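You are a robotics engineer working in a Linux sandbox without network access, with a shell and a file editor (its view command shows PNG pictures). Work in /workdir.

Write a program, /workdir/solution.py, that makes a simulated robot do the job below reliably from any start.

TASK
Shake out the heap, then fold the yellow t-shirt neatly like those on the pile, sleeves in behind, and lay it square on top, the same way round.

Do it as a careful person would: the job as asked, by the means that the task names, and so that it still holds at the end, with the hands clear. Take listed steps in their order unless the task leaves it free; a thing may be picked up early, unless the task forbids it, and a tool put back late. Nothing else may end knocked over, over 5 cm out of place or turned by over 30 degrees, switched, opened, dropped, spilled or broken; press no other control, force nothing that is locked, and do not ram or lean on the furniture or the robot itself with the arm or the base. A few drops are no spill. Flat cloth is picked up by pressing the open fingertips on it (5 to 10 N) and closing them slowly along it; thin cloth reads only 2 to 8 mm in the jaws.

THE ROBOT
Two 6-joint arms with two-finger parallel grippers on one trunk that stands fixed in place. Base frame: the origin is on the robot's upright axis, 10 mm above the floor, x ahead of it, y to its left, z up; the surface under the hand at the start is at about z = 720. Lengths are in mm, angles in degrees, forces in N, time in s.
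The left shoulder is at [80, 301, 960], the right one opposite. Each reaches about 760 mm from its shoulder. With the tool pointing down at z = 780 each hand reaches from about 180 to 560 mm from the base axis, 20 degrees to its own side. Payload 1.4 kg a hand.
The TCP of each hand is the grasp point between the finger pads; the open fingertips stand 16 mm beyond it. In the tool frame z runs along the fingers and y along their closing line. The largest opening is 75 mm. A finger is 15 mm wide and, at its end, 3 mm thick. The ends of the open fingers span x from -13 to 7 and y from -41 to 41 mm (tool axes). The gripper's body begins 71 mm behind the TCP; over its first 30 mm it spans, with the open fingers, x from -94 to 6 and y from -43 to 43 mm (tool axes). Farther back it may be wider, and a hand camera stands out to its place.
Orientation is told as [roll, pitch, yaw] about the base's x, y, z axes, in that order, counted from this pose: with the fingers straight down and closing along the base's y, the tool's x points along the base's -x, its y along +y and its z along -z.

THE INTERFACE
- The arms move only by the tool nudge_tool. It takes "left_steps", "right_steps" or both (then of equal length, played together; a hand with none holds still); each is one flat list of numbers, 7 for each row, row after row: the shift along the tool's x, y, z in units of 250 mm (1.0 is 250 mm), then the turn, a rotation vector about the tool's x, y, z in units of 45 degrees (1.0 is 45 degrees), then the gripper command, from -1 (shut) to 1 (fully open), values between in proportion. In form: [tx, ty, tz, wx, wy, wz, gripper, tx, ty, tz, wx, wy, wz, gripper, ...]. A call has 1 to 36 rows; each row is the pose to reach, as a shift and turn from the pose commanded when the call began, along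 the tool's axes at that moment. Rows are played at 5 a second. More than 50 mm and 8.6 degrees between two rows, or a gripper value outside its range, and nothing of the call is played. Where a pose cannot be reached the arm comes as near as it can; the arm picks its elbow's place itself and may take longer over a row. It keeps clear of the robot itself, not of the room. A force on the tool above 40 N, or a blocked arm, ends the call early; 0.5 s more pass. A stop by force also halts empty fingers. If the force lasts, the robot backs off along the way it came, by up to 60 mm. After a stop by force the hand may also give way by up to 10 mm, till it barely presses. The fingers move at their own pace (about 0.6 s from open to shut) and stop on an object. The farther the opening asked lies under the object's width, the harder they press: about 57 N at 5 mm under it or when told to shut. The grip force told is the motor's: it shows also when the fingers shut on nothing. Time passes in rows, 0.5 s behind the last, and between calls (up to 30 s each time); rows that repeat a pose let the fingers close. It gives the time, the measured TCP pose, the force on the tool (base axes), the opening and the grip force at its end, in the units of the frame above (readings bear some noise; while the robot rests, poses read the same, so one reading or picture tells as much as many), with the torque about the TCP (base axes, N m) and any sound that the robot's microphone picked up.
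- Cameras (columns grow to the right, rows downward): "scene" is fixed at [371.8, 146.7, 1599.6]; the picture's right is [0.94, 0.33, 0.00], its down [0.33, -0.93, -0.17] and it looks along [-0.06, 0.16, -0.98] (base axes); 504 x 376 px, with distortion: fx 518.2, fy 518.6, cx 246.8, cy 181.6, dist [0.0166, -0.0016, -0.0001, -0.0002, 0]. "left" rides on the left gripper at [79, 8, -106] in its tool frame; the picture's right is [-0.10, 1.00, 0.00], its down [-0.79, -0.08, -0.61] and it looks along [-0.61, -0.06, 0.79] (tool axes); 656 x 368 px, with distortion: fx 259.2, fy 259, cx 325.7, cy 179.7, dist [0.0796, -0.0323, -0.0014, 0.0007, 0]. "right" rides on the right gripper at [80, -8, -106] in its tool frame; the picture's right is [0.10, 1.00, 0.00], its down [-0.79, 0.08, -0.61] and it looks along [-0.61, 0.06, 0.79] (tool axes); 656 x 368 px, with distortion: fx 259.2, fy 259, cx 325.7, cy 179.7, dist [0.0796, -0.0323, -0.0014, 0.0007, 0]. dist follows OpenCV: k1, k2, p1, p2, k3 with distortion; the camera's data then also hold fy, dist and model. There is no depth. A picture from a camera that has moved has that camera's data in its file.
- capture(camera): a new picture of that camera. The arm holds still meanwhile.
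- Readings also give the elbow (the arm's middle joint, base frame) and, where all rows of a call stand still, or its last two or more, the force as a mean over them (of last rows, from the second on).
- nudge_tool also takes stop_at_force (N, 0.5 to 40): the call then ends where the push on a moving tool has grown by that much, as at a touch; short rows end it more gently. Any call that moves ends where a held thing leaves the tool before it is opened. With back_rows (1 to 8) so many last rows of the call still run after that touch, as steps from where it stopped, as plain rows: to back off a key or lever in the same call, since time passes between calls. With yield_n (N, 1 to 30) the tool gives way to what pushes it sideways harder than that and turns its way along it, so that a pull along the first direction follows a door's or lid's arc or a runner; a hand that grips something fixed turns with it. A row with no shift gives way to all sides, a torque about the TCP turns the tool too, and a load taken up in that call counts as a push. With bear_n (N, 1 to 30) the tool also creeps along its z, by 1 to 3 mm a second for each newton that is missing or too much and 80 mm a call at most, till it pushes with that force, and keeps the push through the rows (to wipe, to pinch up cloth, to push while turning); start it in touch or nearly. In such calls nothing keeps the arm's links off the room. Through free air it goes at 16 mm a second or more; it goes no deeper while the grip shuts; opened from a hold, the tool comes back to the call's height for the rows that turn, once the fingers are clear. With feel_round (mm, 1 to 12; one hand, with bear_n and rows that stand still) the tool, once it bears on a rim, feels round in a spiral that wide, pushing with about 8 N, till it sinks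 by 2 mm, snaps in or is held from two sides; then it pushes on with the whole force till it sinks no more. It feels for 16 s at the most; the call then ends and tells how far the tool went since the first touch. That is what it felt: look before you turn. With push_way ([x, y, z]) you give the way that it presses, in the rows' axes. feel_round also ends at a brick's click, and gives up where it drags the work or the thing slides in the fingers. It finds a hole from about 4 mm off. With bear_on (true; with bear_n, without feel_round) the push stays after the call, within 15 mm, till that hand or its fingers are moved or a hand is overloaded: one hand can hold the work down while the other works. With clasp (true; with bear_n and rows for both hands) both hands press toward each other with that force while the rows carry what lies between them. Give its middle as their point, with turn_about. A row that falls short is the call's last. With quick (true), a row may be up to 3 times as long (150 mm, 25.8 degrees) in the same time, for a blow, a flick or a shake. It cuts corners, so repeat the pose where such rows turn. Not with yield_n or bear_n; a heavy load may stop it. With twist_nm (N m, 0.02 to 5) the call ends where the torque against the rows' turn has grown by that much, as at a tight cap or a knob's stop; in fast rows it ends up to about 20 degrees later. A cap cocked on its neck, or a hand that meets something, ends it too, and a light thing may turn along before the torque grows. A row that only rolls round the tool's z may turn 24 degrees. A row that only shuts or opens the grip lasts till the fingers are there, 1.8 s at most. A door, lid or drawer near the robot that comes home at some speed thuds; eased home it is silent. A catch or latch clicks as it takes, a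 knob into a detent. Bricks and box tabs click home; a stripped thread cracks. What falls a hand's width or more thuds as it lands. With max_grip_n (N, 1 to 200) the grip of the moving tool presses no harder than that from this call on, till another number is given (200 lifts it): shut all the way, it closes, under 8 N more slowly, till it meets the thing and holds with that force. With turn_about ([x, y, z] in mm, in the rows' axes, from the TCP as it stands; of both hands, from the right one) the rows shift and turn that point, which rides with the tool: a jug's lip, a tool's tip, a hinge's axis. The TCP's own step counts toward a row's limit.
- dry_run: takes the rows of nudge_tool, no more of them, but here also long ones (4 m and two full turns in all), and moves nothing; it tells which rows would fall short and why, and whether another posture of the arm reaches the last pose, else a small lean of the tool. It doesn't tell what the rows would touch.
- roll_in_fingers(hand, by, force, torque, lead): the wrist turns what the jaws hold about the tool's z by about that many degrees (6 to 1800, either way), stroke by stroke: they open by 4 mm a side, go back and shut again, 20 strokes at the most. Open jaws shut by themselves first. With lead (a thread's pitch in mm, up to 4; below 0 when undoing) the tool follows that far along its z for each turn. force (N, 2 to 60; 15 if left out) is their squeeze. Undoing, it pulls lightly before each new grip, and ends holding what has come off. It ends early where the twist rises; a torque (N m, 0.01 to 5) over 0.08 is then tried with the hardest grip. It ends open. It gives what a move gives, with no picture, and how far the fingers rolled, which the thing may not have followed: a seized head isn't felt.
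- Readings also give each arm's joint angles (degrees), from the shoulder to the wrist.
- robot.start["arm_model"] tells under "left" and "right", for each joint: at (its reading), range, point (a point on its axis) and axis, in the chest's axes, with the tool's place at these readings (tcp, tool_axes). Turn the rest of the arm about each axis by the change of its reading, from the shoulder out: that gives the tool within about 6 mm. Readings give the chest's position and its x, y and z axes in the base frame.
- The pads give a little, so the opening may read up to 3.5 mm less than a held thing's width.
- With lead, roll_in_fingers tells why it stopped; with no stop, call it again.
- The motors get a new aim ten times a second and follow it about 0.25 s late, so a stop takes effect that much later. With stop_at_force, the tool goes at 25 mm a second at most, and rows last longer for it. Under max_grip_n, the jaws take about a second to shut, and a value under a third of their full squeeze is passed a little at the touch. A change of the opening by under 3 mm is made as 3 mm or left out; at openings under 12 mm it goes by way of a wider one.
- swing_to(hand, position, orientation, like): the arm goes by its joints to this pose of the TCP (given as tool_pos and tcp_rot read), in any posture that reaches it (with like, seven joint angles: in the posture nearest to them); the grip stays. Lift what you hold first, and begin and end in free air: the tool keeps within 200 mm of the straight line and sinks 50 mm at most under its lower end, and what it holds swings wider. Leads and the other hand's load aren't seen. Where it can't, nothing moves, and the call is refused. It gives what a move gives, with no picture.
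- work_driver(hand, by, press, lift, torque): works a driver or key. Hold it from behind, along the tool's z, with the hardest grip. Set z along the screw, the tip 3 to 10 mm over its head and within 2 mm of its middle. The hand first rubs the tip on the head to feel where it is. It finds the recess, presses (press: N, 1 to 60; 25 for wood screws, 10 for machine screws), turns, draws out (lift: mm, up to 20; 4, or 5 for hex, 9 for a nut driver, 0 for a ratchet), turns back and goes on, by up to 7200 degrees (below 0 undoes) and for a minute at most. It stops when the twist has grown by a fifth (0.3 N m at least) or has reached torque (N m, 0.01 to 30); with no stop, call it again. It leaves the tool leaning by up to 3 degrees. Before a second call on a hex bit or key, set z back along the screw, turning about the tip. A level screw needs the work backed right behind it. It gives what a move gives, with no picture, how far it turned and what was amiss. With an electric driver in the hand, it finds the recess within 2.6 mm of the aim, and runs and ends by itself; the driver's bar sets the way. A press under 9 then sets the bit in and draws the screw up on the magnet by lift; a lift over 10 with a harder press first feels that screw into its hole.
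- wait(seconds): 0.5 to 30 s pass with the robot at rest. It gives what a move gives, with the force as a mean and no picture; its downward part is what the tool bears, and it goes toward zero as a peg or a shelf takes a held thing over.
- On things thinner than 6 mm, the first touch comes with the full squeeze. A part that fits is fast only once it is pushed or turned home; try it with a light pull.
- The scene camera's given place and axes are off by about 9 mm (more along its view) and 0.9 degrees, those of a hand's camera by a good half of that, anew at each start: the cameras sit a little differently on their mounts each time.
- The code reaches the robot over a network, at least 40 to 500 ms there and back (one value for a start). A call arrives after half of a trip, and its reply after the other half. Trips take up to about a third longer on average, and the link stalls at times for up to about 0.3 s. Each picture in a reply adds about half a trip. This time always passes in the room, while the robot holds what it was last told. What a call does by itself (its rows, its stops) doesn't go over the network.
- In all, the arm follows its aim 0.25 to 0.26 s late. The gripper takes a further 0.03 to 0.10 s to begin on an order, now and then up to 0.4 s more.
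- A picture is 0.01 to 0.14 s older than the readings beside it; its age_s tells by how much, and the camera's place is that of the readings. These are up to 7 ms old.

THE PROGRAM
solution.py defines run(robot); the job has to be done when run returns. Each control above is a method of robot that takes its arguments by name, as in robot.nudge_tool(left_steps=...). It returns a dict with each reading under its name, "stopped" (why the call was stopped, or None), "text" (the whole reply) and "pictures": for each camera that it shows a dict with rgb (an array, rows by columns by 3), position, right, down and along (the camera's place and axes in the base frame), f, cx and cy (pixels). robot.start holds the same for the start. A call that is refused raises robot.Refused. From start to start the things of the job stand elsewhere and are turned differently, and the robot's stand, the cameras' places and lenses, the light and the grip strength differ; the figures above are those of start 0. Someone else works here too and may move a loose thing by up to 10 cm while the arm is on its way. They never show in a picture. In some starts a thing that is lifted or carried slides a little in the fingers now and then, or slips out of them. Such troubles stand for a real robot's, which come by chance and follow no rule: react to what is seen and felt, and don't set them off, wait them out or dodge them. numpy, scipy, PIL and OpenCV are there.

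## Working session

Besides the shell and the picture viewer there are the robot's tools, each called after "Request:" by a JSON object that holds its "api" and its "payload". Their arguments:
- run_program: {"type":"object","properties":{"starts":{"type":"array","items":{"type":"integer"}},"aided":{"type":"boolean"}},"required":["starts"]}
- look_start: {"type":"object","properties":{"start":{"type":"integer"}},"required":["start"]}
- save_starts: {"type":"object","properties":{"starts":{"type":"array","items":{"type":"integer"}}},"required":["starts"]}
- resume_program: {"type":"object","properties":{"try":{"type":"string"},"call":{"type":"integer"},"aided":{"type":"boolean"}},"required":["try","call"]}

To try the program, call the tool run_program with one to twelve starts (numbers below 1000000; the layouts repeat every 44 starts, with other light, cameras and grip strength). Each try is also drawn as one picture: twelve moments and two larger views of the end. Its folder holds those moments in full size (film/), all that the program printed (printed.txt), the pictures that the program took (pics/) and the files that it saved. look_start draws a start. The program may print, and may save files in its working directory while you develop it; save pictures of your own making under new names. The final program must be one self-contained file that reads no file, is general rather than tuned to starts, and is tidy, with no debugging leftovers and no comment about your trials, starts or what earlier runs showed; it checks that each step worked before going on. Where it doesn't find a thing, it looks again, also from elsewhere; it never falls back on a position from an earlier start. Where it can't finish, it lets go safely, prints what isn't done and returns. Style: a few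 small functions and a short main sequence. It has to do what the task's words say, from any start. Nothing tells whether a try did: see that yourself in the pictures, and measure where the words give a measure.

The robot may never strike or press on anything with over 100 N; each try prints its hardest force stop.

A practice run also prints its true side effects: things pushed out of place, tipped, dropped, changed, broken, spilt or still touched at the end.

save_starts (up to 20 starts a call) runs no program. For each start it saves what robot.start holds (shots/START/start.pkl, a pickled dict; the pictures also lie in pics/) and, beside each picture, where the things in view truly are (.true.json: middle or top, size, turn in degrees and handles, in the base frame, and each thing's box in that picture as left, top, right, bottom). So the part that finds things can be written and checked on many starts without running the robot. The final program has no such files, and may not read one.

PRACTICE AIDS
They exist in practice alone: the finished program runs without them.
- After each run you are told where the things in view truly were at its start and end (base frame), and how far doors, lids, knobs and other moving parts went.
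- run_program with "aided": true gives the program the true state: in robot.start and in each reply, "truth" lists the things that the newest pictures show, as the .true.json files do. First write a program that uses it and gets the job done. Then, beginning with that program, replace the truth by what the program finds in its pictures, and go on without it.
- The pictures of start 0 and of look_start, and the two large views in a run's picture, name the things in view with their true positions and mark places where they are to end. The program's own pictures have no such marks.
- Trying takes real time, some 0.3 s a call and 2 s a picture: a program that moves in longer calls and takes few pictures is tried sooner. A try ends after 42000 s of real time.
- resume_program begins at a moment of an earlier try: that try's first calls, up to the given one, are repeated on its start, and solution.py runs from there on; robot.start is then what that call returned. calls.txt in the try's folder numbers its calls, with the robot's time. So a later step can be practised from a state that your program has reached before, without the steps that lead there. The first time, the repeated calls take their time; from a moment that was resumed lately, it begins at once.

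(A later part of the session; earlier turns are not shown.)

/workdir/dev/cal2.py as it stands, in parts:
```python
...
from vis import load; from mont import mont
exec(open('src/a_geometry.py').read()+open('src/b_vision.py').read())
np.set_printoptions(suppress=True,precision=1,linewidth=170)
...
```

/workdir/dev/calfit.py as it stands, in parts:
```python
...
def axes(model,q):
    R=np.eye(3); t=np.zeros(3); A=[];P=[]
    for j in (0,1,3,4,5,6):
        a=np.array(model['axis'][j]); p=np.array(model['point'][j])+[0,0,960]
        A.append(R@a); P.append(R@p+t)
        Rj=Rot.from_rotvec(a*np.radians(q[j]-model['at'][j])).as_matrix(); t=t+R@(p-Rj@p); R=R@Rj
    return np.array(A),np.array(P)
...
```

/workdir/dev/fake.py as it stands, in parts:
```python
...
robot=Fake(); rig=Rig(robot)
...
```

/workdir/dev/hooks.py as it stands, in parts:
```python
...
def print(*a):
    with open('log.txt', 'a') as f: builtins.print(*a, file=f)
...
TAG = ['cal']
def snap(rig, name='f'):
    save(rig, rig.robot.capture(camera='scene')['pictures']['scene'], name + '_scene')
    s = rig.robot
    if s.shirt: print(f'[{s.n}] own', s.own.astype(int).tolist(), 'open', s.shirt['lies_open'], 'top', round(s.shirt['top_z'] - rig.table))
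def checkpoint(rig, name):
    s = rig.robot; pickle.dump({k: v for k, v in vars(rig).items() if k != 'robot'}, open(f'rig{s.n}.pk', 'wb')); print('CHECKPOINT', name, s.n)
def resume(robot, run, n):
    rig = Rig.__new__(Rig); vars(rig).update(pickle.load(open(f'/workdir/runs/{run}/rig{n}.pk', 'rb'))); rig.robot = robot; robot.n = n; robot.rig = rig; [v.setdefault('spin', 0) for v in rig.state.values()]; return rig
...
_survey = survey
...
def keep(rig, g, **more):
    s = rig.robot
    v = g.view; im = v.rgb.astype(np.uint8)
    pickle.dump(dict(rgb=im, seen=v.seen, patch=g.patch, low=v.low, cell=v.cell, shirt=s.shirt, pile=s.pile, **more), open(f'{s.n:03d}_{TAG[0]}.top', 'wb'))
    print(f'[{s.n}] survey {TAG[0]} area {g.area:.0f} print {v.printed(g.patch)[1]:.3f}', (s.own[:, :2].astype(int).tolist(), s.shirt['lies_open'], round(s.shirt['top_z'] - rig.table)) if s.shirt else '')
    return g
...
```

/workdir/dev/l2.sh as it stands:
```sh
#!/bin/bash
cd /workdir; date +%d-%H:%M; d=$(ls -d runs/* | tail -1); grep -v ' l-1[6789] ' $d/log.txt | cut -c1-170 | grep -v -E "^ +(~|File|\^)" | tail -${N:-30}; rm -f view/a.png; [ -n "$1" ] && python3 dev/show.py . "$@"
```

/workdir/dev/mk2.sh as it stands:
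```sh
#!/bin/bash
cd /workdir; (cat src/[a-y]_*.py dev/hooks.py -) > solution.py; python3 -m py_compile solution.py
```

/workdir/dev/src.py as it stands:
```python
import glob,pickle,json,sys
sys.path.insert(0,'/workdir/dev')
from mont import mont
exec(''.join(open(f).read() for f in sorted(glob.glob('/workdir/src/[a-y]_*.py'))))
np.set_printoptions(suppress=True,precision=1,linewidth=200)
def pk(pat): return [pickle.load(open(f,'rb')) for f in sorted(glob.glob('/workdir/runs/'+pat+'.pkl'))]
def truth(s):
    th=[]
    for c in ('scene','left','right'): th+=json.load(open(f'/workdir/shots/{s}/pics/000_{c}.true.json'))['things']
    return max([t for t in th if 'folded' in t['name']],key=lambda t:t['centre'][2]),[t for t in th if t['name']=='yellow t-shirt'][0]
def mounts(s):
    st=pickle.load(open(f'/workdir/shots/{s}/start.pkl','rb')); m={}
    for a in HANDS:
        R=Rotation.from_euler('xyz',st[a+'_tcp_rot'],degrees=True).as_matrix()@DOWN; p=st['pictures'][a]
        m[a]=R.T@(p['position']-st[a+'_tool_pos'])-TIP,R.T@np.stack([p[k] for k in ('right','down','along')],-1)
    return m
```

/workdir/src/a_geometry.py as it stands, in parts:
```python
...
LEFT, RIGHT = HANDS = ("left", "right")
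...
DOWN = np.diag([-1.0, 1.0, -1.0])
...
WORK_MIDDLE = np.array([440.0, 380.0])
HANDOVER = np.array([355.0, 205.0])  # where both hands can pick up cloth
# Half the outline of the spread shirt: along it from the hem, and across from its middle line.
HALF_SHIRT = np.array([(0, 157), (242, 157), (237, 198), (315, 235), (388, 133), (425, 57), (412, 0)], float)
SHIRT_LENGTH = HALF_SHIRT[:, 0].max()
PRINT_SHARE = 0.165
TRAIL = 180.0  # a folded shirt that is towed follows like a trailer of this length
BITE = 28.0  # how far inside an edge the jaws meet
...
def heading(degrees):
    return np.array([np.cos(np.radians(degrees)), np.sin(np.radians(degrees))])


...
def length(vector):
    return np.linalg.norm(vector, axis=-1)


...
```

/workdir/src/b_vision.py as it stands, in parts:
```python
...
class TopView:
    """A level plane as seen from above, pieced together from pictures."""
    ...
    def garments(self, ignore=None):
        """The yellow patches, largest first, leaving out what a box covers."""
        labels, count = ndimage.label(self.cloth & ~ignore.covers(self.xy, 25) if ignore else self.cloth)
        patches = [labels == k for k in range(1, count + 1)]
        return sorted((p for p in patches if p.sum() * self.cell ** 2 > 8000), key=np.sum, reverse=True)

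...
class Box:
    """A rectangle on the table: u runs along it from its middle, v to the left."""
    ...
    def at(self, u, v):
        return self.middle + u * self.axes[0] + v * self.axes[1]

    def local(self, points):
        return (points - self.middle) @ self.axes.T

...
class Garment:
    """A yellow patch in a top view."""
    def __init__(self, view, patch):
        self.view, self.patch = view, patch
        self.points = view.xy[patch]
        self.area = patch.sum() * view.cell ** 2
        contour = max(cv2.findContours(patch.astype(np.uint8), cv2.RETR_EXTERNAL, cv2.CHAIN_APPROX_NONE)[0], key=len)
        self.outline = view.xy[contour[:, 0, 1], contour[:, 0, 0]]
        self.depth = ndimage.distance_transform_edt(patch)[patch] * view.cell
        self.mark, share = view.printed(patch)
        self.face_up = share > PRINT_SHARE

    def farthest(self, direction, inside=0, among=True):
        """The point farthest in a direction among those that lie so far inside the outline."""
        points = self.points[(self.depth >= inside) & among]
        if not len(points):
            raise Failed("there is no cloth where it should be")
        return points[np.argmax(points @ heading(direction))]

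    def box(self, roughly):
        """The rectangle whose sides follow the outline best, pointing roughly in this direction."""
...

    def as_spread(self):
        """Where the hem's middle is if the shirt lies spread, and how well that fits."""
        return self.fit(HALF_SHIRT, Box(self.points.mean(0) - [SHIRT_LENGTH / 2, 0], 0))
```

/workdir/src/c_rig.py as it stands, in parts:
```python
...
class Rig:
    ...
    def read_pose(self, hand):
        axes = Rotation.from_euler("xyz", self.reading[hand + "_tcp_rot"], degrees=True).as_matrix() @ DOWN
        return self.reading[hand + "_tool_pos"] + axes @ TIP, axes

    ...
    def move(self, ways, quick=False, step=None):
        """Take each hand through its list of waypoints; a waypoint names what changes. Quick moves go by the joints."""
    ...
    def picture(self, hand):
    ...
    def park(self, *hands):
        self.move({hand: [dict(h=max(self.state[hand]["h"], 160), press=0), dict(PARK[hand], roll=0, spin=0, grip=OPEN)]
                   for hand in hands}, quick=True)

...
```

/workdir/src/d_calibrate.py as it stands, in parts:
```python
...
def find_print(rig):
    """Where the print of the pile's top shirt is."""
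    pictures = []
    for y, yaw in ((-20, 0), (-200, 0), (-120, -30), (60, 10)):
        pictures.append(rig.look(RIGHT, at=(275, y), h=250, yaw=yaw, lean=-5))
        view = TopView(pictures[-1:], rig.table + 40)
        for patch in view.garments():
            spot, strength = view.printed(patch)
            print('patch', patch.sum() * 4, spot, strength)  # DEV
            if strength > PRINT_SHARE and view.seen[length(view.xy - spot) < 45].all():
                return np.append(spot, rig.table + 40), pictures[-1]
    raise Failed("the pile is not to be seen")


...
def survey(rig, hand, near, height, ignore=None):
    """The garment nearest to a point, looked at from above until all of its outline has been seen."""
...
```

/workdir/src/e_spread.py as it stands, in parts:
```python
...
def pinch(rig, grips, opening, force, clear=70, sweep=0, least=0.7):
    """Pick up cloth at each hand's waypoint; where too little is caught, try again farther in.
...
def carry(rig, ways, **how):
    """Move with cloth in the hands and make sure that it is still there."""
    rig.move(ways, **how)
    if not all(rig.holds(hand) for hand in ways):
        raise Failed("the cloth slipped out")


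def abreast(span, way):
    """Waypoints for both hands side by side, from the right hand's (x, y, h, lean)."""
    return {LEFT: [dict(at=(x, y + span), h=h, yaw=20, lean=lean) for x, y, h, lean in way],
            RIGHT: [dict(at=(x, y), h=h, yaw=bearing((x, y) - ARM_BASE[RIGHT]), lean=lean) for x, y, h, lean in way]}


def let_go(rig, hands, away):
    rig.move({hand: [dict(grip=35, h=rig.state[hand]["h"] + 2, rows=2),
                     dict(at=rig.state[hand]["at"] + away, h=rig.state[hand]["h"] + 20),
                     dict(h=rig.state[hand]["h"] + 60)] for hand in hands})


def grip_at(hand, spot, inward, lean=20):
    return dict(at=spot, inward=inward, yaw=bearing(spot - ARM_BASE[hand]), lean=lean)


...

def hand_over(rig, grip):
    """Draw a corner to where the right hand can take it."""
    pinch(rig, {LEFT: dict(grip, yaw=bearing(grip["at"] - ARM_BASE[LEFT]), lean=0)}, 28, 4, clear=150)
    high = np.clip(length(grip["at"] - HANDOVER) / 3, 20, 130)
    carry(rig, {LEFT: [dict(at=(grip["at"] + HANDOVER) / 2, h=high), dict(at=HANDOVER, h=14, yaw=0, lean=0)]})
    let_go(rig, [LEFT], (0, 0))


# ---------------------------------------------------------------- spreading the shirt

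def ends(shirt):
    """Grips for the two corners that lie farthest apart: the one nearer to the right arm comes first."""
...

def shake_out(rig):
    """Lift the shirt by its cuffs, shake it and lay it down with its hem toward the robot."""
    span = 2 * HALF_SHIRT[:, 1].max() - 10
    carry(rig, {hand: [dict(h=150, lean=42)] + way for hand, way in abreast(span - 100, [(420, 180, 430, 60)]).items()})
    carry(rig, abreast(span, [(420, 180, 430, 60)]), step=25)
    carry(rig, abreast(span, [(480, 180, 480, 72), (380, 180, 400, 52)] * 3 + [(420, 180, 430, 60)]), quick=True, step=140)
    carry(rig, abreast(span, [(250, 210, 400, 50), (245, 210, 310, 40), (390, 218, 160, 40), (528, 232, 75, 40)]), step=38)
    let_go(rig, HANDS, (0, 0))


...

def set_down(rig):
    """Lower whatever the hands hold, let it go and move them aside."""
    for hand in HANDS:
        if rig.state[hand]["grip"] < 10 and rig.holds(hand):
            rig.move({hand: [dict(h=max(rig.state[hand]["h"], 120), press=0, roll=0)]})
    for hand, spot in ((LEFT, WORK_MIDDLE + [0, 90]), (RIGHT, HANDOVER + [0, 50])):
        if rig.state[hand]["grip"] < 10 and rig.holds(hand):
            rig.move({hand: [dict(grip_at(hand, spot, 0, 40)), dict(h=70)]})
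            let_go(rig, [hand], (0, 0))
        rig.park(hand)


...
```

Request:
{"api": "resume_program", "payload": {"try": "059_start16", "call": 214, "aided": true}}

```text
start 16: the program ran to its end; ended at 411 s after 22 calls; force stops 0; side effects: none; picture: runs/061_start16/film.png
truly, at the start (base frame, mm): yellow t-shirt middle [422.0, 298.0, 760.0], its own corners (two of the hem, then the upper outer ends) [[428.0, 219.0, 730.0], [418.0, 291.0, 730.0], [519.0, 350.0, 729.0], [346.0, 242.0, 729.0]], the middle of its top edge [442.0, 383.0, 733.0], 20% lying open; folded yellow t-shirt middle [425.0, -104.0, 759.0], turned -74.0 degrees; folded yellow t-shirt middle [435.0, -91.0, 738.0], turned -76.0 degrees
truly, at the end (base frame, mm): yellow t-shirt middle [410.0, 386.0, 744.0], its own corners (two of the hem, then the upper outer ends) [[328.0, 451.0, 741.0], [336.0, 256.0, 730.0], [387.0, 432.0, 759.0], [395.0, 351.0, 740.0]], the middle of its top edge [299.0, 421.0, 730.0], 30% lying open
```

```bash
cd /workdir && dev/l2.sh x,h 4 1.0 150; d=$(ls -d runs/* | tail -1); python3 -c "
import cv2,numpy as np,glob
a=cv2.imread('view/a.png'); f=[cv2.imread(x)[:300,150:450] for x in sorted(glob.glob('$d/film/*'))[5:9]]; cv2.imwrite('view/a.png',np.vstack([a,np.hstack(f)]))"
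```

```text
04-06:42
[220] survey x area 39096 print 0.000 ([[316, 366], [333, 267], [387, 356], [403, 248], [296, 304]], 0.27, 51)
[221 t=388 w=7] L [391 377  47] l-1 e[-2  3 -3] g71.6 R [391 226  50] l5 e[ -3  -2 -10] g71.6 
[222 t=392 w=47] L [392 363  10] l-0 e[-1 -3 -2] g8.6 R [395 238  10] l5 e[ 1  2 -2] g4.7 
[223 t=394 w=71] L [392 355  55] l-1 e[-1 -1 -5] g8.3 R [392 244  54] l6 e[-2 -2 -7] g4.3 
[224] own [[320, 363, 787], [327, 252, 752], [386, 351, 786], [402, 266, 741], [299, 323, 736]] open 0.22 top 104
[[307.0, 235.0, 737.0], [501.0, 232.0, 751.0], [486.0, 382.0, 798.0], [306.0, 379.0, 741.0]]
[226 t=397 w=115] L [392 357 123] l-1 e[ 0  1 -7] g8.3 R [392 246 126] l6 e[-2  0 -5] g4.3 
[227] own [[321, 365, 854], [328, 235, 815], [386, 353, 854], [400, 314, 754], [301, 342, 794]] open 0.2 top 172
[[320.0, 233.0, 885.0], [457.0, 230.0, 810.0], [488.0, 382.0, 866.0], [315.0, 389.0, 805.0]]
[229 t=400 w=154] L [394 365  16] l-0 e[ 1 -1  6] g8.3 R [395 240  16] l5 e[1 4 5] g4.3 
[230] own [[322, 365, 754], [332, 223, 730], [387, 360, 748], [402, 320, 736], [314, 374, 734]] open 0.23 top 66
[231 t=403 w=190] L [391 416  84] l-1 e[ 0 -4 -5] g19.8 R [392 181  87] l5 e[-3  1 -2] g20.5 
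[232 t=406 w=210] R [ 291 -481  243] l10 e[ 1 -1  1] g74.9 
[236] survey x area 42928 print 0.000 ([[328, 451], [336, 256], [387, 432], [395, 351], [299, 421]], 0.3, 53)
```

View /workdir/view/a.png

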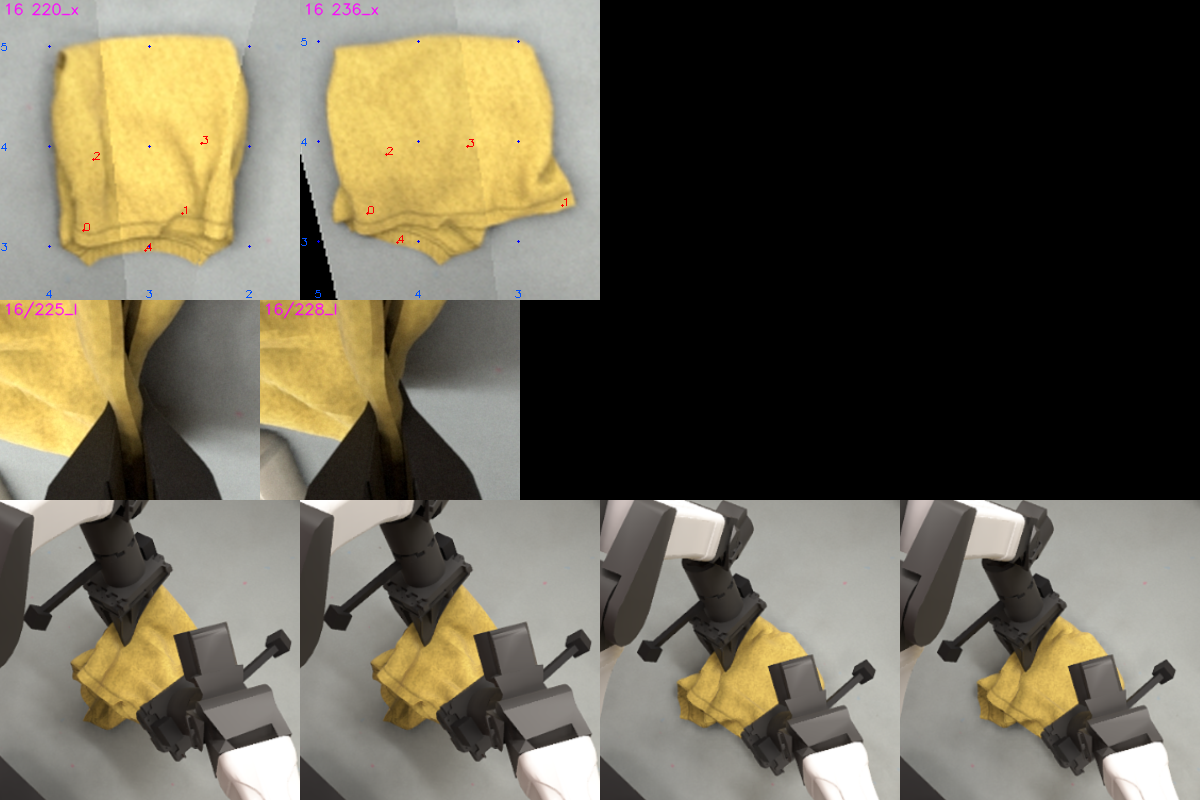

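```bash
cd /workdir
cp -r src srcX; python3 - <<'E'
import re
s=open('src/e_spread.py').read()
a=s.index('def hand_over'); b=s.index('# ---------------------------------------------------------------- spreading')
s=s[:a]+'''def hand_over(rig):
    """Lay the corner that the left hand holds where the right hand can take it."""
    start = rig.state[LEFT]["at"]
    carry(rig, {LEFT: [dict(at=(start + HANDOVER) / 2, h=np.clip(length(start - HANDOVER) / 3, 20, 130), roll=0),
                       dict(at=HANDOVER, h=14, yaw=0, lean=0)]})
    let_go(rig, [LEFT], (0, 0))


'''+s[b:]
a=s.index('def shake_out'); b=s.index('def set_down')
s=s[:a]+'''def shake_out(rig, right, left):
    """Lift the shirt by its cuffs, stretch it and shake it."""
    pinch(rig, {LEFT: left, RIGHT: right}, 28, 4, 150)
    carry(rig, {hand: [dict(h=150, lean=42)] + way for hand, way in abreast(CUFF_SPAN - 100, [(420, 180, 430, 60)]).items()})
    carry(rig, abreast(CUFF_SPAN, [(420, 180, 430, 60)]), step=25)
    carry(rig, abreast(CUFF_SPAN, [(480, 180, 480, 72), (380, 180, 400, 52)] * 3), quick=True, step=140)


def faces_robot(rig):
    """Lower the hanging shirt onto the table, away from the robot, to see whether that side has the print."""
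    carry(rig, abreast(CUFF_SPAN, [(250, 230, 400, 50), (245, 240, 310, 40), (390, 255, 160, 45), (500, 265, 60, 50)]), step=38)
    carry(rig, {LEFT: [dict(h=90, yaw=0, lean=15, roll=-15), {}]})
    view = TopView([rig.picture(LEFT)], rig.table + 15)
    for patch in view.garments(): keep(rig, Garment(view, patch))  # DEV
    return any(Garment(view, patch).face_up for patch in view.garments())


def change_hands(rig, pile):
    """Put the cuffs down so that each hand can take the other's; gives the new grips."""
    far = rig.state[RIGHT]["at"]
    let_go(rig, [RIGHT], (0, 0))
    rig.park(RIGHT)
    hand_over(rig)
    shirt = survey(rig, LEFT, (HANDOVER + far) / 2, 4, pile)
    return (grip_at(RIGHT, shirt.farthest(-120, 12, length(shirt.points - HANDOVER) < 65), 60, 28),
            grip_at(LEFT, shirt.farthest(-60, 12, length(shirt.points - far) < 90), 120))


def lay_out(rig):
    """Swing the hanging shirt's hem away and lay it down on the side that faces the robot."""
    carry(rig, abreast(CUFF_SPAN, [(380, 190, 400, 62), (380, 190, 400, 62)]))
    carry(rig, abreast(CUFF_SPAN, [(480, 190, 395, 76), (570, 190, 385, 88), (570, 190, 300, 78), (530, 195, 210, 62),
                                   (485, 200, 145, 50), (445, 205, 100, 42), (410, 205, 70, 38), (385, 205, 50, 35)]),
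          quick=True, step=140)
    let_go(rig, HANDS, (0, 0))


def open_collar(rig, shirt):
    """Turn back the shoulders, which have flopped over while the shirt hung by its cuffs."""
    body = shirt.body()
    flap = SHIRT_LENGTH - body.size[0] - 38
    print('body', body.middle, body.direction, body.size, flap)  # DEV
    crease = Box(body.at(-body.size[0] / 2, 0), body.direction)
    pinch(rig, {LEFT: dict(at=crease.at(flap, 0), inward=body.direction + 180, yaw=body.direction, lean=0)}, 25, 2)
    hands(rig, [LEFT])  # DEV
    carry(rig, {LEFT: [dict(at=crease.at((flap + t / 12) * heading(t)[0], 0), h=12 + 0.8 * flap * heading(t)[1])
                       for t in range(30, 181, 30)]}, step=30)
    let_go(rig, [LEFT], (0, 0))


'''+s[b:]
open('src/e_spread.py','w').write(s)
s=open('src/a_geometry.py').read()
s=s.replace("PRINT_SHARE = 0.165\n","CUFF_SPAN = 2 * HALF_SHIRT[:, 1].max() - 10\n").replace("[355.0, 205.0]","[320.0, 205.0]")
open('src/a_geometry.py','w').write(s)
s=open('src/d_calibrate.py').read().replace("strength > PRINT_SHARE","strength > 0.2"); open('src/d_calibrate.py','w').write(s)
s=open('src/b_vision.py').read().replace("share > PRINT_SHARE","share > 0.06")
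s=s.replace('''    def as_spread(self):''','''    def body(self):
        """The box round the shirt without its sleeves."""
        return Garment(self.view, ndimage.binary_opening(self.patch, np.ones((3, 3)), int(75 / self.view.cell))).box(0)

    def as_spread(self):''').replace("Box(self.points.mean(0) - [SHIRT_LENGTH / 2, 0], 0)","Box(self.points.mean(0) + [SHIRT_LENGTH / 2, 0], 180)")
open('src/b_vision.py','w').write(s)
E
grep -h "^patch" runs/059*/log.txt | awk '{print $NF}' | sort -g | tr '\n' ' ' | cut -c1-900; echo; python3 dev/fake.py <<'E'
hands=snap=checkpoint=keep=lambda *a:0
robot.verbose=0
rig.park(LEFT,RIGHT)
shake_out(rig,grip_at(RIGHT,np.array([320,205]),60,28),grip_at(LEFT,np.array([520,265]),60))
robot.verbose=1
faces_robot(rig); print(Rotation.from_matrix(rig.read_pose(LEFT)[1]@DOWN).as_euler('ZYX',degrees=True))
lay_out(rig)
E
grep -m1 CHECKPOINT runs/059_start{0,3,16}/log.txt
```

```text
0.0 2.7283251e-05 0.0063024904 0.008030438 0.07837744 0.17076208 0.2976969 0.3070181 0.3080849 0.31111443 0.3115762 0.3154153 0.31803814 0.31829923 0.31831992 0.32094073 0.32640827 0.33404884 0.33656234 0.3398135 0.34098336 

rows 18 gap 139@6 camh 69 camx 335 l [487. 720. 806.] lean 40..51 r [491. 253. 805.] lean 42..56
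rows 6 gap 280@2 camh 94 camx 999 l [487. 725. 836.] lean 38..46
[ 18. -43. -15.]
rows 10 gap 253@8 camh 115 camx 385 l [ 364.  649. 1143.] lean 41..62 r [ 372.  177. 1144.] lean 52..62
rows 8 gap 279@7 camh 105 camx 311 l [373. 665. 797.] lean 35..88 r [379. 195. 797.] lean 35..88
rows 4 gap 258@3 camh 108 camx 311 l [373. 665. 860.] lean 35..35 r [379. 195. 857.] lean 35..35
runs/059_start0/log.txt:CHECKPOINT spread 81
runs/059_start3/log.txt:CHECKPOINT spread 85
runs/059_start16/log.txt:CHECKPOINT spread 88
```

```bash
cd /workdir && sed -i 's/carry(rig, {LEFT: \[dict(h=90, yaw=0, lean=15, roll=-15), {}\]})/carry(rig, {LEFT: [dict(at=(450, 670), h=60, yaw=0, lean=10), {}]})/' src/e_spread.py && dev/mk2.sh <<'E'
def main(robot):
    rig = resume(robot, '059_start16', 88); pile = Box(*rig.pb); top = rig.ph; TAG[0]='x'
    shirt = _survey(rig, LEFT, WORK_MIDDLE, 4, pile)
    shake_out(rig, *ends(shirt))
    if not faces_robot(rig):
        checkpoint(rig, 'wrong'); shake_out(rig, *change_hands(rig, pile))
    checkpoint(rig, 'hanging')
    lay_out(rig); rig.park(RIGHT); checkpoint(rig, 'laid')
    shirt = survey(rig, LEFT, WORK_MIDDLE, 4, pile)
    open_collar(rig, shirt); checkpoint(rig, 'open')
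    shirt = survey(rig, LEFT, WORK_MIDDLE, 4, pile); p, o = shirt.as_spread(); print(p.middle, p.direction, o)
E
```

```text
(no output)
```

Request:
{"api": "resume_program", "payload": {"try": "059_start16", "call": 88, "aided": true}}

```text
start 16: the program ran to its end; ended at 234 s after 56 calls; force stops 0; side effects: none; picture: runs/062_start16/film.png
truly, at the start (base frame, mm): yellow t-shirt middle [422.0, 298.0, 760.0], its own corners (two of the hem, then the upper outer ends) [[428.0, 219.0, 730.0], [418.0, 291.0, 730.0], [519.0, 350.0, 729.0], [346.0, 242.0, 729.0]], the middle of its top edge [442.0, 383.0, 733.0], 20% lying open; folded yellow t-shirt middle [425.0, -104.0, 759.0], turned -74.0 degrees; folded yellow t-shirt middle [435.0, -91.0, 738.0], turned -76.0 degrees
truly, at the end (base frame, mm): yellow t-shirt middle [340.0, 432.0, 743.0], its own corners (two of the hem, then the upper outer ends) [[437.0, 504.0, 749.0], [425.0, 388.0, 732.0], [359.0, 257.0, 745.0], [406.0, 580.0, 751.0]], the middle of its top edge [225.0, 442.0, 730.0], 40% lying open
```

```bash
cd /workdir && N=24 dev/l2.sh x,h 4 1.7 180 740 130 730
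```

```text
04-06:54
[104 t=153 w=182] R [ 291 -483  243] l10 e[ 1 -3  1] g74.9 
[105 t=157 w=207] L [320 206  17] l0 e[0 1 3] g2.2 
[106 t=158 w=220] L [320 207  72] l-0 e[ 0  2 -2] g35.3 
[114] survey x area 54540 print 0.072 ([[254, 309], [206, 463], [322, 217], [502, 261], [382, 421]], 0.38, 52)
[115 t=171 w=234] L [510 257  46] l19 e[-2 -3 -2] g27.4 R [311 214  38] l27 e[ -1  -4 -12] g28.1 
[116 t=176 w=271] L [507 260   9] l19 e[-5  0 -6] g2.5 R [310 215  10] l27 e[-2 -3 -7] g4.7 
[117 t=180 w=317] L [421 536 436] l60 e[ 1 -4 -3] g2.5 R [419 182 431] l65 e[-1  2 -9] g4.3 
[118 t=182 w=332] L [421 628 435] l59 e[  1 -12  -3] g2.5 R [419 182 431] l65 e[-1  2 -8] g4.3 
[119 t=185 w=368] L [385 632 405] l51 e[ 5 -8 -3] g2.5 R [378 186 406] l58 e[-2  6 -3] g4.3 
CHECKPOINT hanging 119
[120 t=187 w=381] L [383 643 405] l61 e[ 3 -7 -3] g2.5 R [380 194 403] l61 e[ 0  4 -6] g4.3 
[121 t=189 w=411] L [389 662  58] l35 e[ 4 -3  2] g2.5 R [388 213  65] l36 e[3 8 9] g4.3 
[122 t=191 w=425] L [385 664 114] l35 e[ 0 -1 -2] g35.3 R [385 205 111] l35 e[ 0  0 -5] g34.6 
[123 t=194 w=428] R [ 291 -482  243] l10 e[ 1 -1  1] g74.5 
CHECKPOINT laid 123
[131] survey x area 94140 print 0.000 ([[589, 550], [597, 274], [431, 230], [379, 651], [456, 440]], 0.62, 39)
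body [488.  434.7] -0.9517225653138321 [266.2 310.4] 120.78050785114124
[132 t=207 w=437] L [475 438  45] l-0 e[-1  4  0] g24.8 
[133 t=212 w=460] L [474 436   7] l-0 e[-2  1 -5] g1.8 
[135 t=217 w=492] L [222 440  16] l-22 e[3 1 0] g1.8 
[136 t=225 w=556] L [218 438  70] l-0 e[-1 -1 -2] g34.9 
CHECKPOINT open 136
[144] survey x area 59604 print 0.000 ([[437, 504], [425, 388], [359, 257], [406, 580], [225, 442]], 0.4, 48)
[427.3 547. ] 213.3547144664889 0.38253962318204104
```

View /workdir/view/a.png

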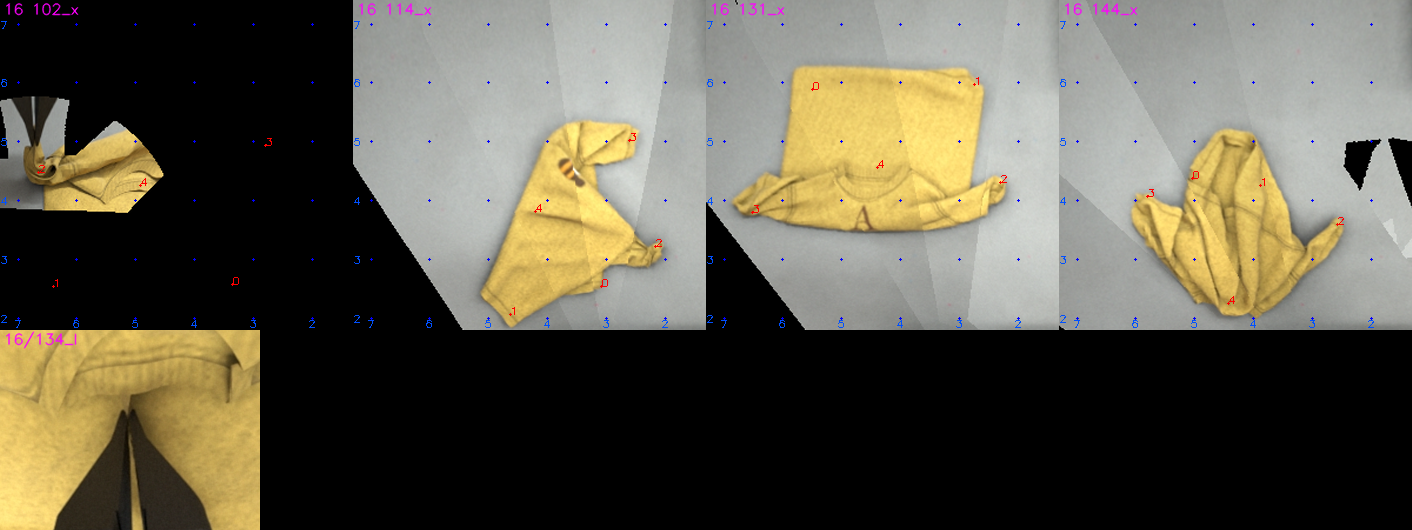

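```bash
cd /workdir && python3 - <<'E'
s=open('src/e_spread.py').read()
a=s.index('def lay_out'); b=s.index('def set_down')
s=s[:a]+'''def lay_out(rig):
    """Swing the hanging shirt's hem away and lay it down on the side that faces the robot."""
    carry(rig, abreast(CUFF_SPAN, [(470, 190, 395, 72)] * 6), step=20)
    carry(rig, abreast(CUFF_SPAN, [(525, 190, 395, 80), (580, 190, 395, 88), (580, 190, 395, 88), (578, 190, 325, 80),
                                   (550, 193, 235, 66), (510, 196, 165, 54), (470, 199, 115, 45), (435, 202, 80, 40),
                                   (410, 205, 58, 36), (395, 205, 45, 35)]), quick=True, step=140)
    let_go(rig, HANDS, (0, 0))


def open_collar(rig, shirt):
    """Turn back the shoulders, which have flopped over while the shirt hung by its cuffs."""
    body = shirt.body()
    crease = Box(body.at(-body.size[0] / 2, 0), body.direction)
    flap = crease.local(rig.robot.own[4, :2])[0] - 17
    print('body', body.middle, body.direction, body.size, flap)  # DEV
    pinch(rig, {LEFT: dict(at=crease.at(flap, 0), inward=body.direction + 180, yaw=body.direction + 90, lean=0)}, 22, 2)
    hands(rig, [LEFT])  # DEV
    carry(rig, {LEFT: [dict(at=crease.at((flap + t / 18) * heading(t)[0], 0), h=12 + 0.9 * flap * heading(t)[1])
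                       for t in range(30, 181, 30)]}, step=30)
    let_go(rig, [LEFT], (0, 0))


'''+s[b:]
open('src/e_spread.py','w').write(s)
E
dev/mk2.sh <<'E'
def main(robot):
    rig = resume(robot, '062_start16', 119); pile = Box(*rig.pb); top = rig.ph; TAG[0]='x'
    lay_out(rig); rig.park(RIGHT); checkpoint(rig, 'laid')
    shirt = survey(rig, LEFT, WORK_MIDDLE, 4, pile)
    open_collar(rig, shirt); checkpoint(rig, 'open')
    shirt = survey(rig, LEFT, WORK_MIDDLE, 4, pile); p, o = shirt.as_spread(); print(p.middle, p.direction, o)
E
```

```text
(no output)
```

Request:
{"api": "resume_program", "payload": {"try": "062_start16", "call": 119, "aided": true}}

```text
start 16: the program ran to its end; ended at 235 s after 25 calls; force stops 0; side effects: none; picture: runs/063_start16/film.png
truly, at the start (base frame, mm): yellow t-shirt middle [422.0, 298.0, 760.0], its own corners (two of the hem, then the upper outer ends) [[428.0, 219.0, 730.0], [418.0, 291.0, 730.0], [519.0, 350.0, 729.0], [346.0, 242.0, 729.0]], the middle of its top edge [442.0, 383.0, 733.0], 20% lying open; folded yellow t-shirt middle [425.0, -104.0, 759.0], turned -74.0 degrees; folded yellow t-shirt middle [435.0, -91.0, 738.0], turned -76.0 degrees
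truly, at the end (base frame, mm): yellow t-shirt middle [438.0, 438.0, 734.0], its own corners (two of the hem, then the upper outer ends) [[674.0, 556.0, 730.0], [617.0, 246.0, 730.0], [413.0, 306.0, 743.0], [411.0, 651.0, 742.0]], the middle of its top edge [258.0, 451.0, 742.0], 82% lying open
```

```bash
cd /workdir && N=11 dev/l2.sh x,h 3 1.3 180 740 160 720
```

```text
04-07:06
[123 t=197 w=101] R [ 292 -482  243] l10 e[ 2 -2  1] g74.5 
CHECKPOINT laid 123
[131] survey x area 100792 print 0.000 ([[674, 556], [617, 246], [435, 228], [390, 651], [466, 437]], 0.68, 40)
body [504.3 429.6] -3.0251822862539313 [288.4 309.3] 88.59289140453532
[132 t=209 w=113] L [453 433  50] l0 e[4 0 5] g22.3 
[133 t=219 w=181] L [447 431   7] l-1 e[-2 -2 -5] g2.2 
[135 t=223 w=209] L [263 443  14] l0 e[1 0 2] g2.2 
[136 t=225 w=225] L [262 444  70] l0 e[ 0  2 -2] g35.3 
CHECKPOINT open 136
[144] survey x area 124904 print 0.004 ([[674, 556], [617, 246], [413, 306], [411, 651], [258, 451]], 0.82, 32)
[651.1 402.9] 169.76936912507972 0.8595120991329592
```

View /workdir/view/a.png

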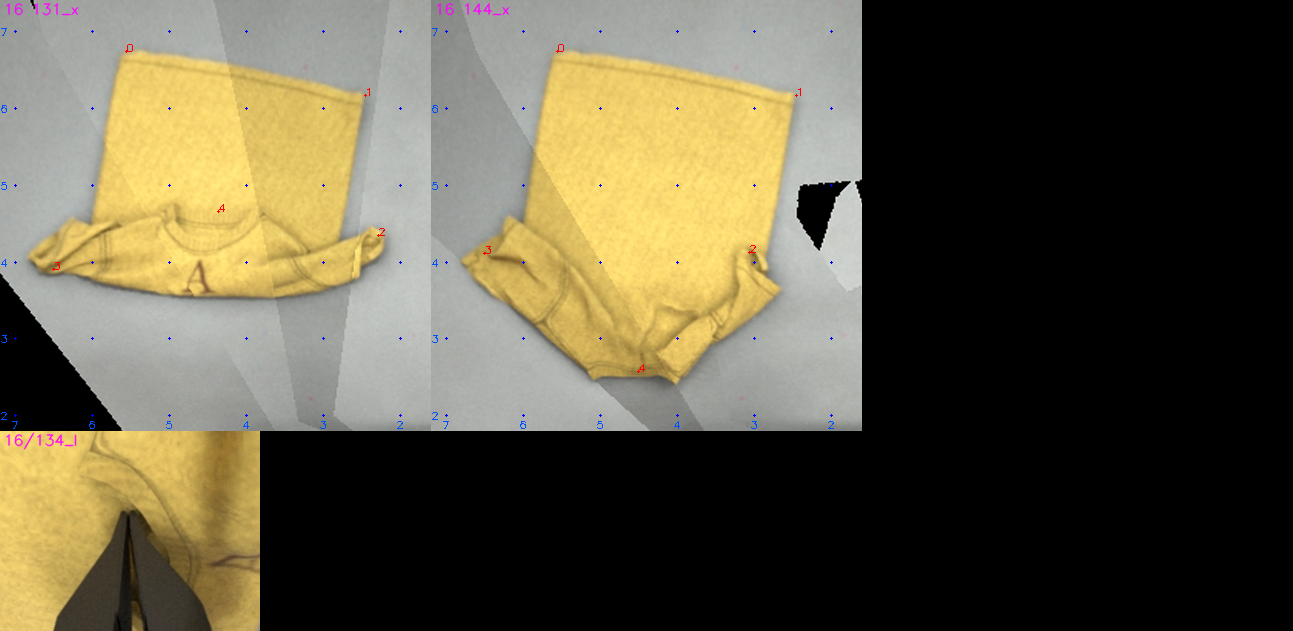

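```bash
cd /workdir
cp -r src srcY; dev/mk2.sh <<'E'
def main(robot):
    rig = resume(robot, '059_start16', 214); pile = Box(*rig.pb); top = rig.ph; TAG[0]='x'
    shirt = _survey(rig, LEFT, np.array([420, 340]), 15, pile); packet = shirt.box(0)
    w = packet.size[1] / 2; hang = 2 * w - 40
    pinch(rig, {LEFT: dict(at=packet.at(0, BITE - w), inward=packet.direction + 90, yaw=packet.direction, lean=0, roll=8)}, 72, 4, 130, 8, 5.5)
    def way(points): return {LEFT: [dict(at=packet.at(0, w + v * hang), h=h * hang, roll=r) for v, h, r in points]}
    carry(rig, way([(-0.95, 0.5, 10), (-0.7, 0.85, 10), (-0.4, 1.0, 5)]), step=22); snap(rig); print(robot.shirt['corners']); hands(rig, [LEFT])
    carry(rig, way([(-0.1, 1.0, 0), (0.25, 0.85, -10), (0.6, 0.5, -25), (0.8, 0.2, -40), (0.85, 0.1, -40)]), step=22); snap(rig); hands(rig, [LEFT])
    at = rig.state[LEFT]['at']; o = packet.axes[1]
    rig.move({LEFT: [dict(at=at + 3 * o, h=4, grip=45, rows=4), dict(at=at + 50 * o, h=14, rows=4), dict(at=at + 60 * o, h=100)]})
    s = survey(rig, LEFT, np.array([420, 440]), 15, pile); b = s.box(0); print(b.middle, b.direction, b.size)
E
```

```text
(no output)
```

Request:
{"api": "resume_program", "payload": {"try": "059_start16", "call": 214, "aided": true}}

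```text
start 16: the program ran to its end; ended at 408 s after 19 calls; force stops 0; side effects: none; picture: runs/064_start16/film.png
truly, at the start (base frame, mm): yellow t-shirt middle [422.0, 298.0, 760.0], its own corners (two of the hem, then the upper outer ends) [[428.0, 219.0, 730.0], [418.0, 291.0, 730.0], [519.0, 350.0, 729.0], [346.0, 242.0, 729.0]], the middle of its top edge [442.0, 383.0, 733.0], 20% lying open; folded yellow t-shirt middle [425.0, -104.0, 759.0], turned -74.0 degrees; folded yellow t-shirt middle [435.0, -91.0, 738.0], turned -76.0 degrees
truly, at the end (base frame, mm): yellow t-shirt middle [412.0, 463.0, 747.0], its own corners (two of the hem, then the upper outer ends) [[323.0, 376.0, 733.0], [337.0, 510.0, 742.0], [390.0, 409.0, 748.0], [405.0, 508.0, 744.0]], the middle of its top edge [304.0, 434.0, 734.0], 27% lying open
```

```bash
cd /workdir && cat > dev/film.py <<'E'
# film.py first last [x0 x1 y0 y1]: append film frames of the last run to view/a.png
import cv2,numpy as np,glob,sys
d=sorted(glob.glob('/workdir/runs/*'))[-1]; i,j,x0,x1,y0,y1=list(map(int,sys.argv[1:]))+[150,450,0,300][len(sys.argv)-3:]
a=cv2.imread('/workdir/view/a.png'); f=np.hstack([cv2.imread(x)[y0:y1,x0:x1] for x in sorted(glob.glob(d+'/film/*'))[i:j]])
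W=max(a.shape[1],f.shape[1]); cv2.imwrite('/workdir/view/a.png',np.vstack([np.pad(m,((0,0),(0,W-m.shape[1]),(0,0))) for m in (a,f)]))
E
N=12 dev/l2.sh x,h 4 1.0 150; python3 dev/film.py 6 10
```

```text
04-07:11
[221 t=387 w=7] L [400 230  49] l-0 e[-1 -1 -1] g71.6 
[222 t=391 w=47] L [401 241  11] l-0 e[ 1  3 -1] g7.9 
[223 t=394 w=90] L [399 334 137] l-1 e[-1 -1 -4] g7.9 
[224] own [[314, 340, 745], [338, 323, 847], [385, 356, 762], [401, 331, 863], [310, 298, 789]] open 0.14 top 184
[[301.0, 353.0, 733.0], [316.0, 262.0, 829.0], [493.0, 296.0, 868.0], [473.0, 415.0, 747.0]]
[226 t=399 w=151] L [399 513  18] l5 e[2 1 4] g7.6 
[227] own [[324, 378, 733], [338, 508, 744], [390, 411, 748], [405, 507, 743], [306, 435, 734]] open 0.22 top 72
[229 t=403 w=193] L [397 571 115] l22 e[ 1  0 -2] g44.6 
[233] survey x area 39280 print 0.303 ([[323, 376], [337, 510], [390, 409], [405, 508], [304, 434]], 0.27, 54)
[401.1 468. ] -6.0174899105552635 [192.8 203.8]
```

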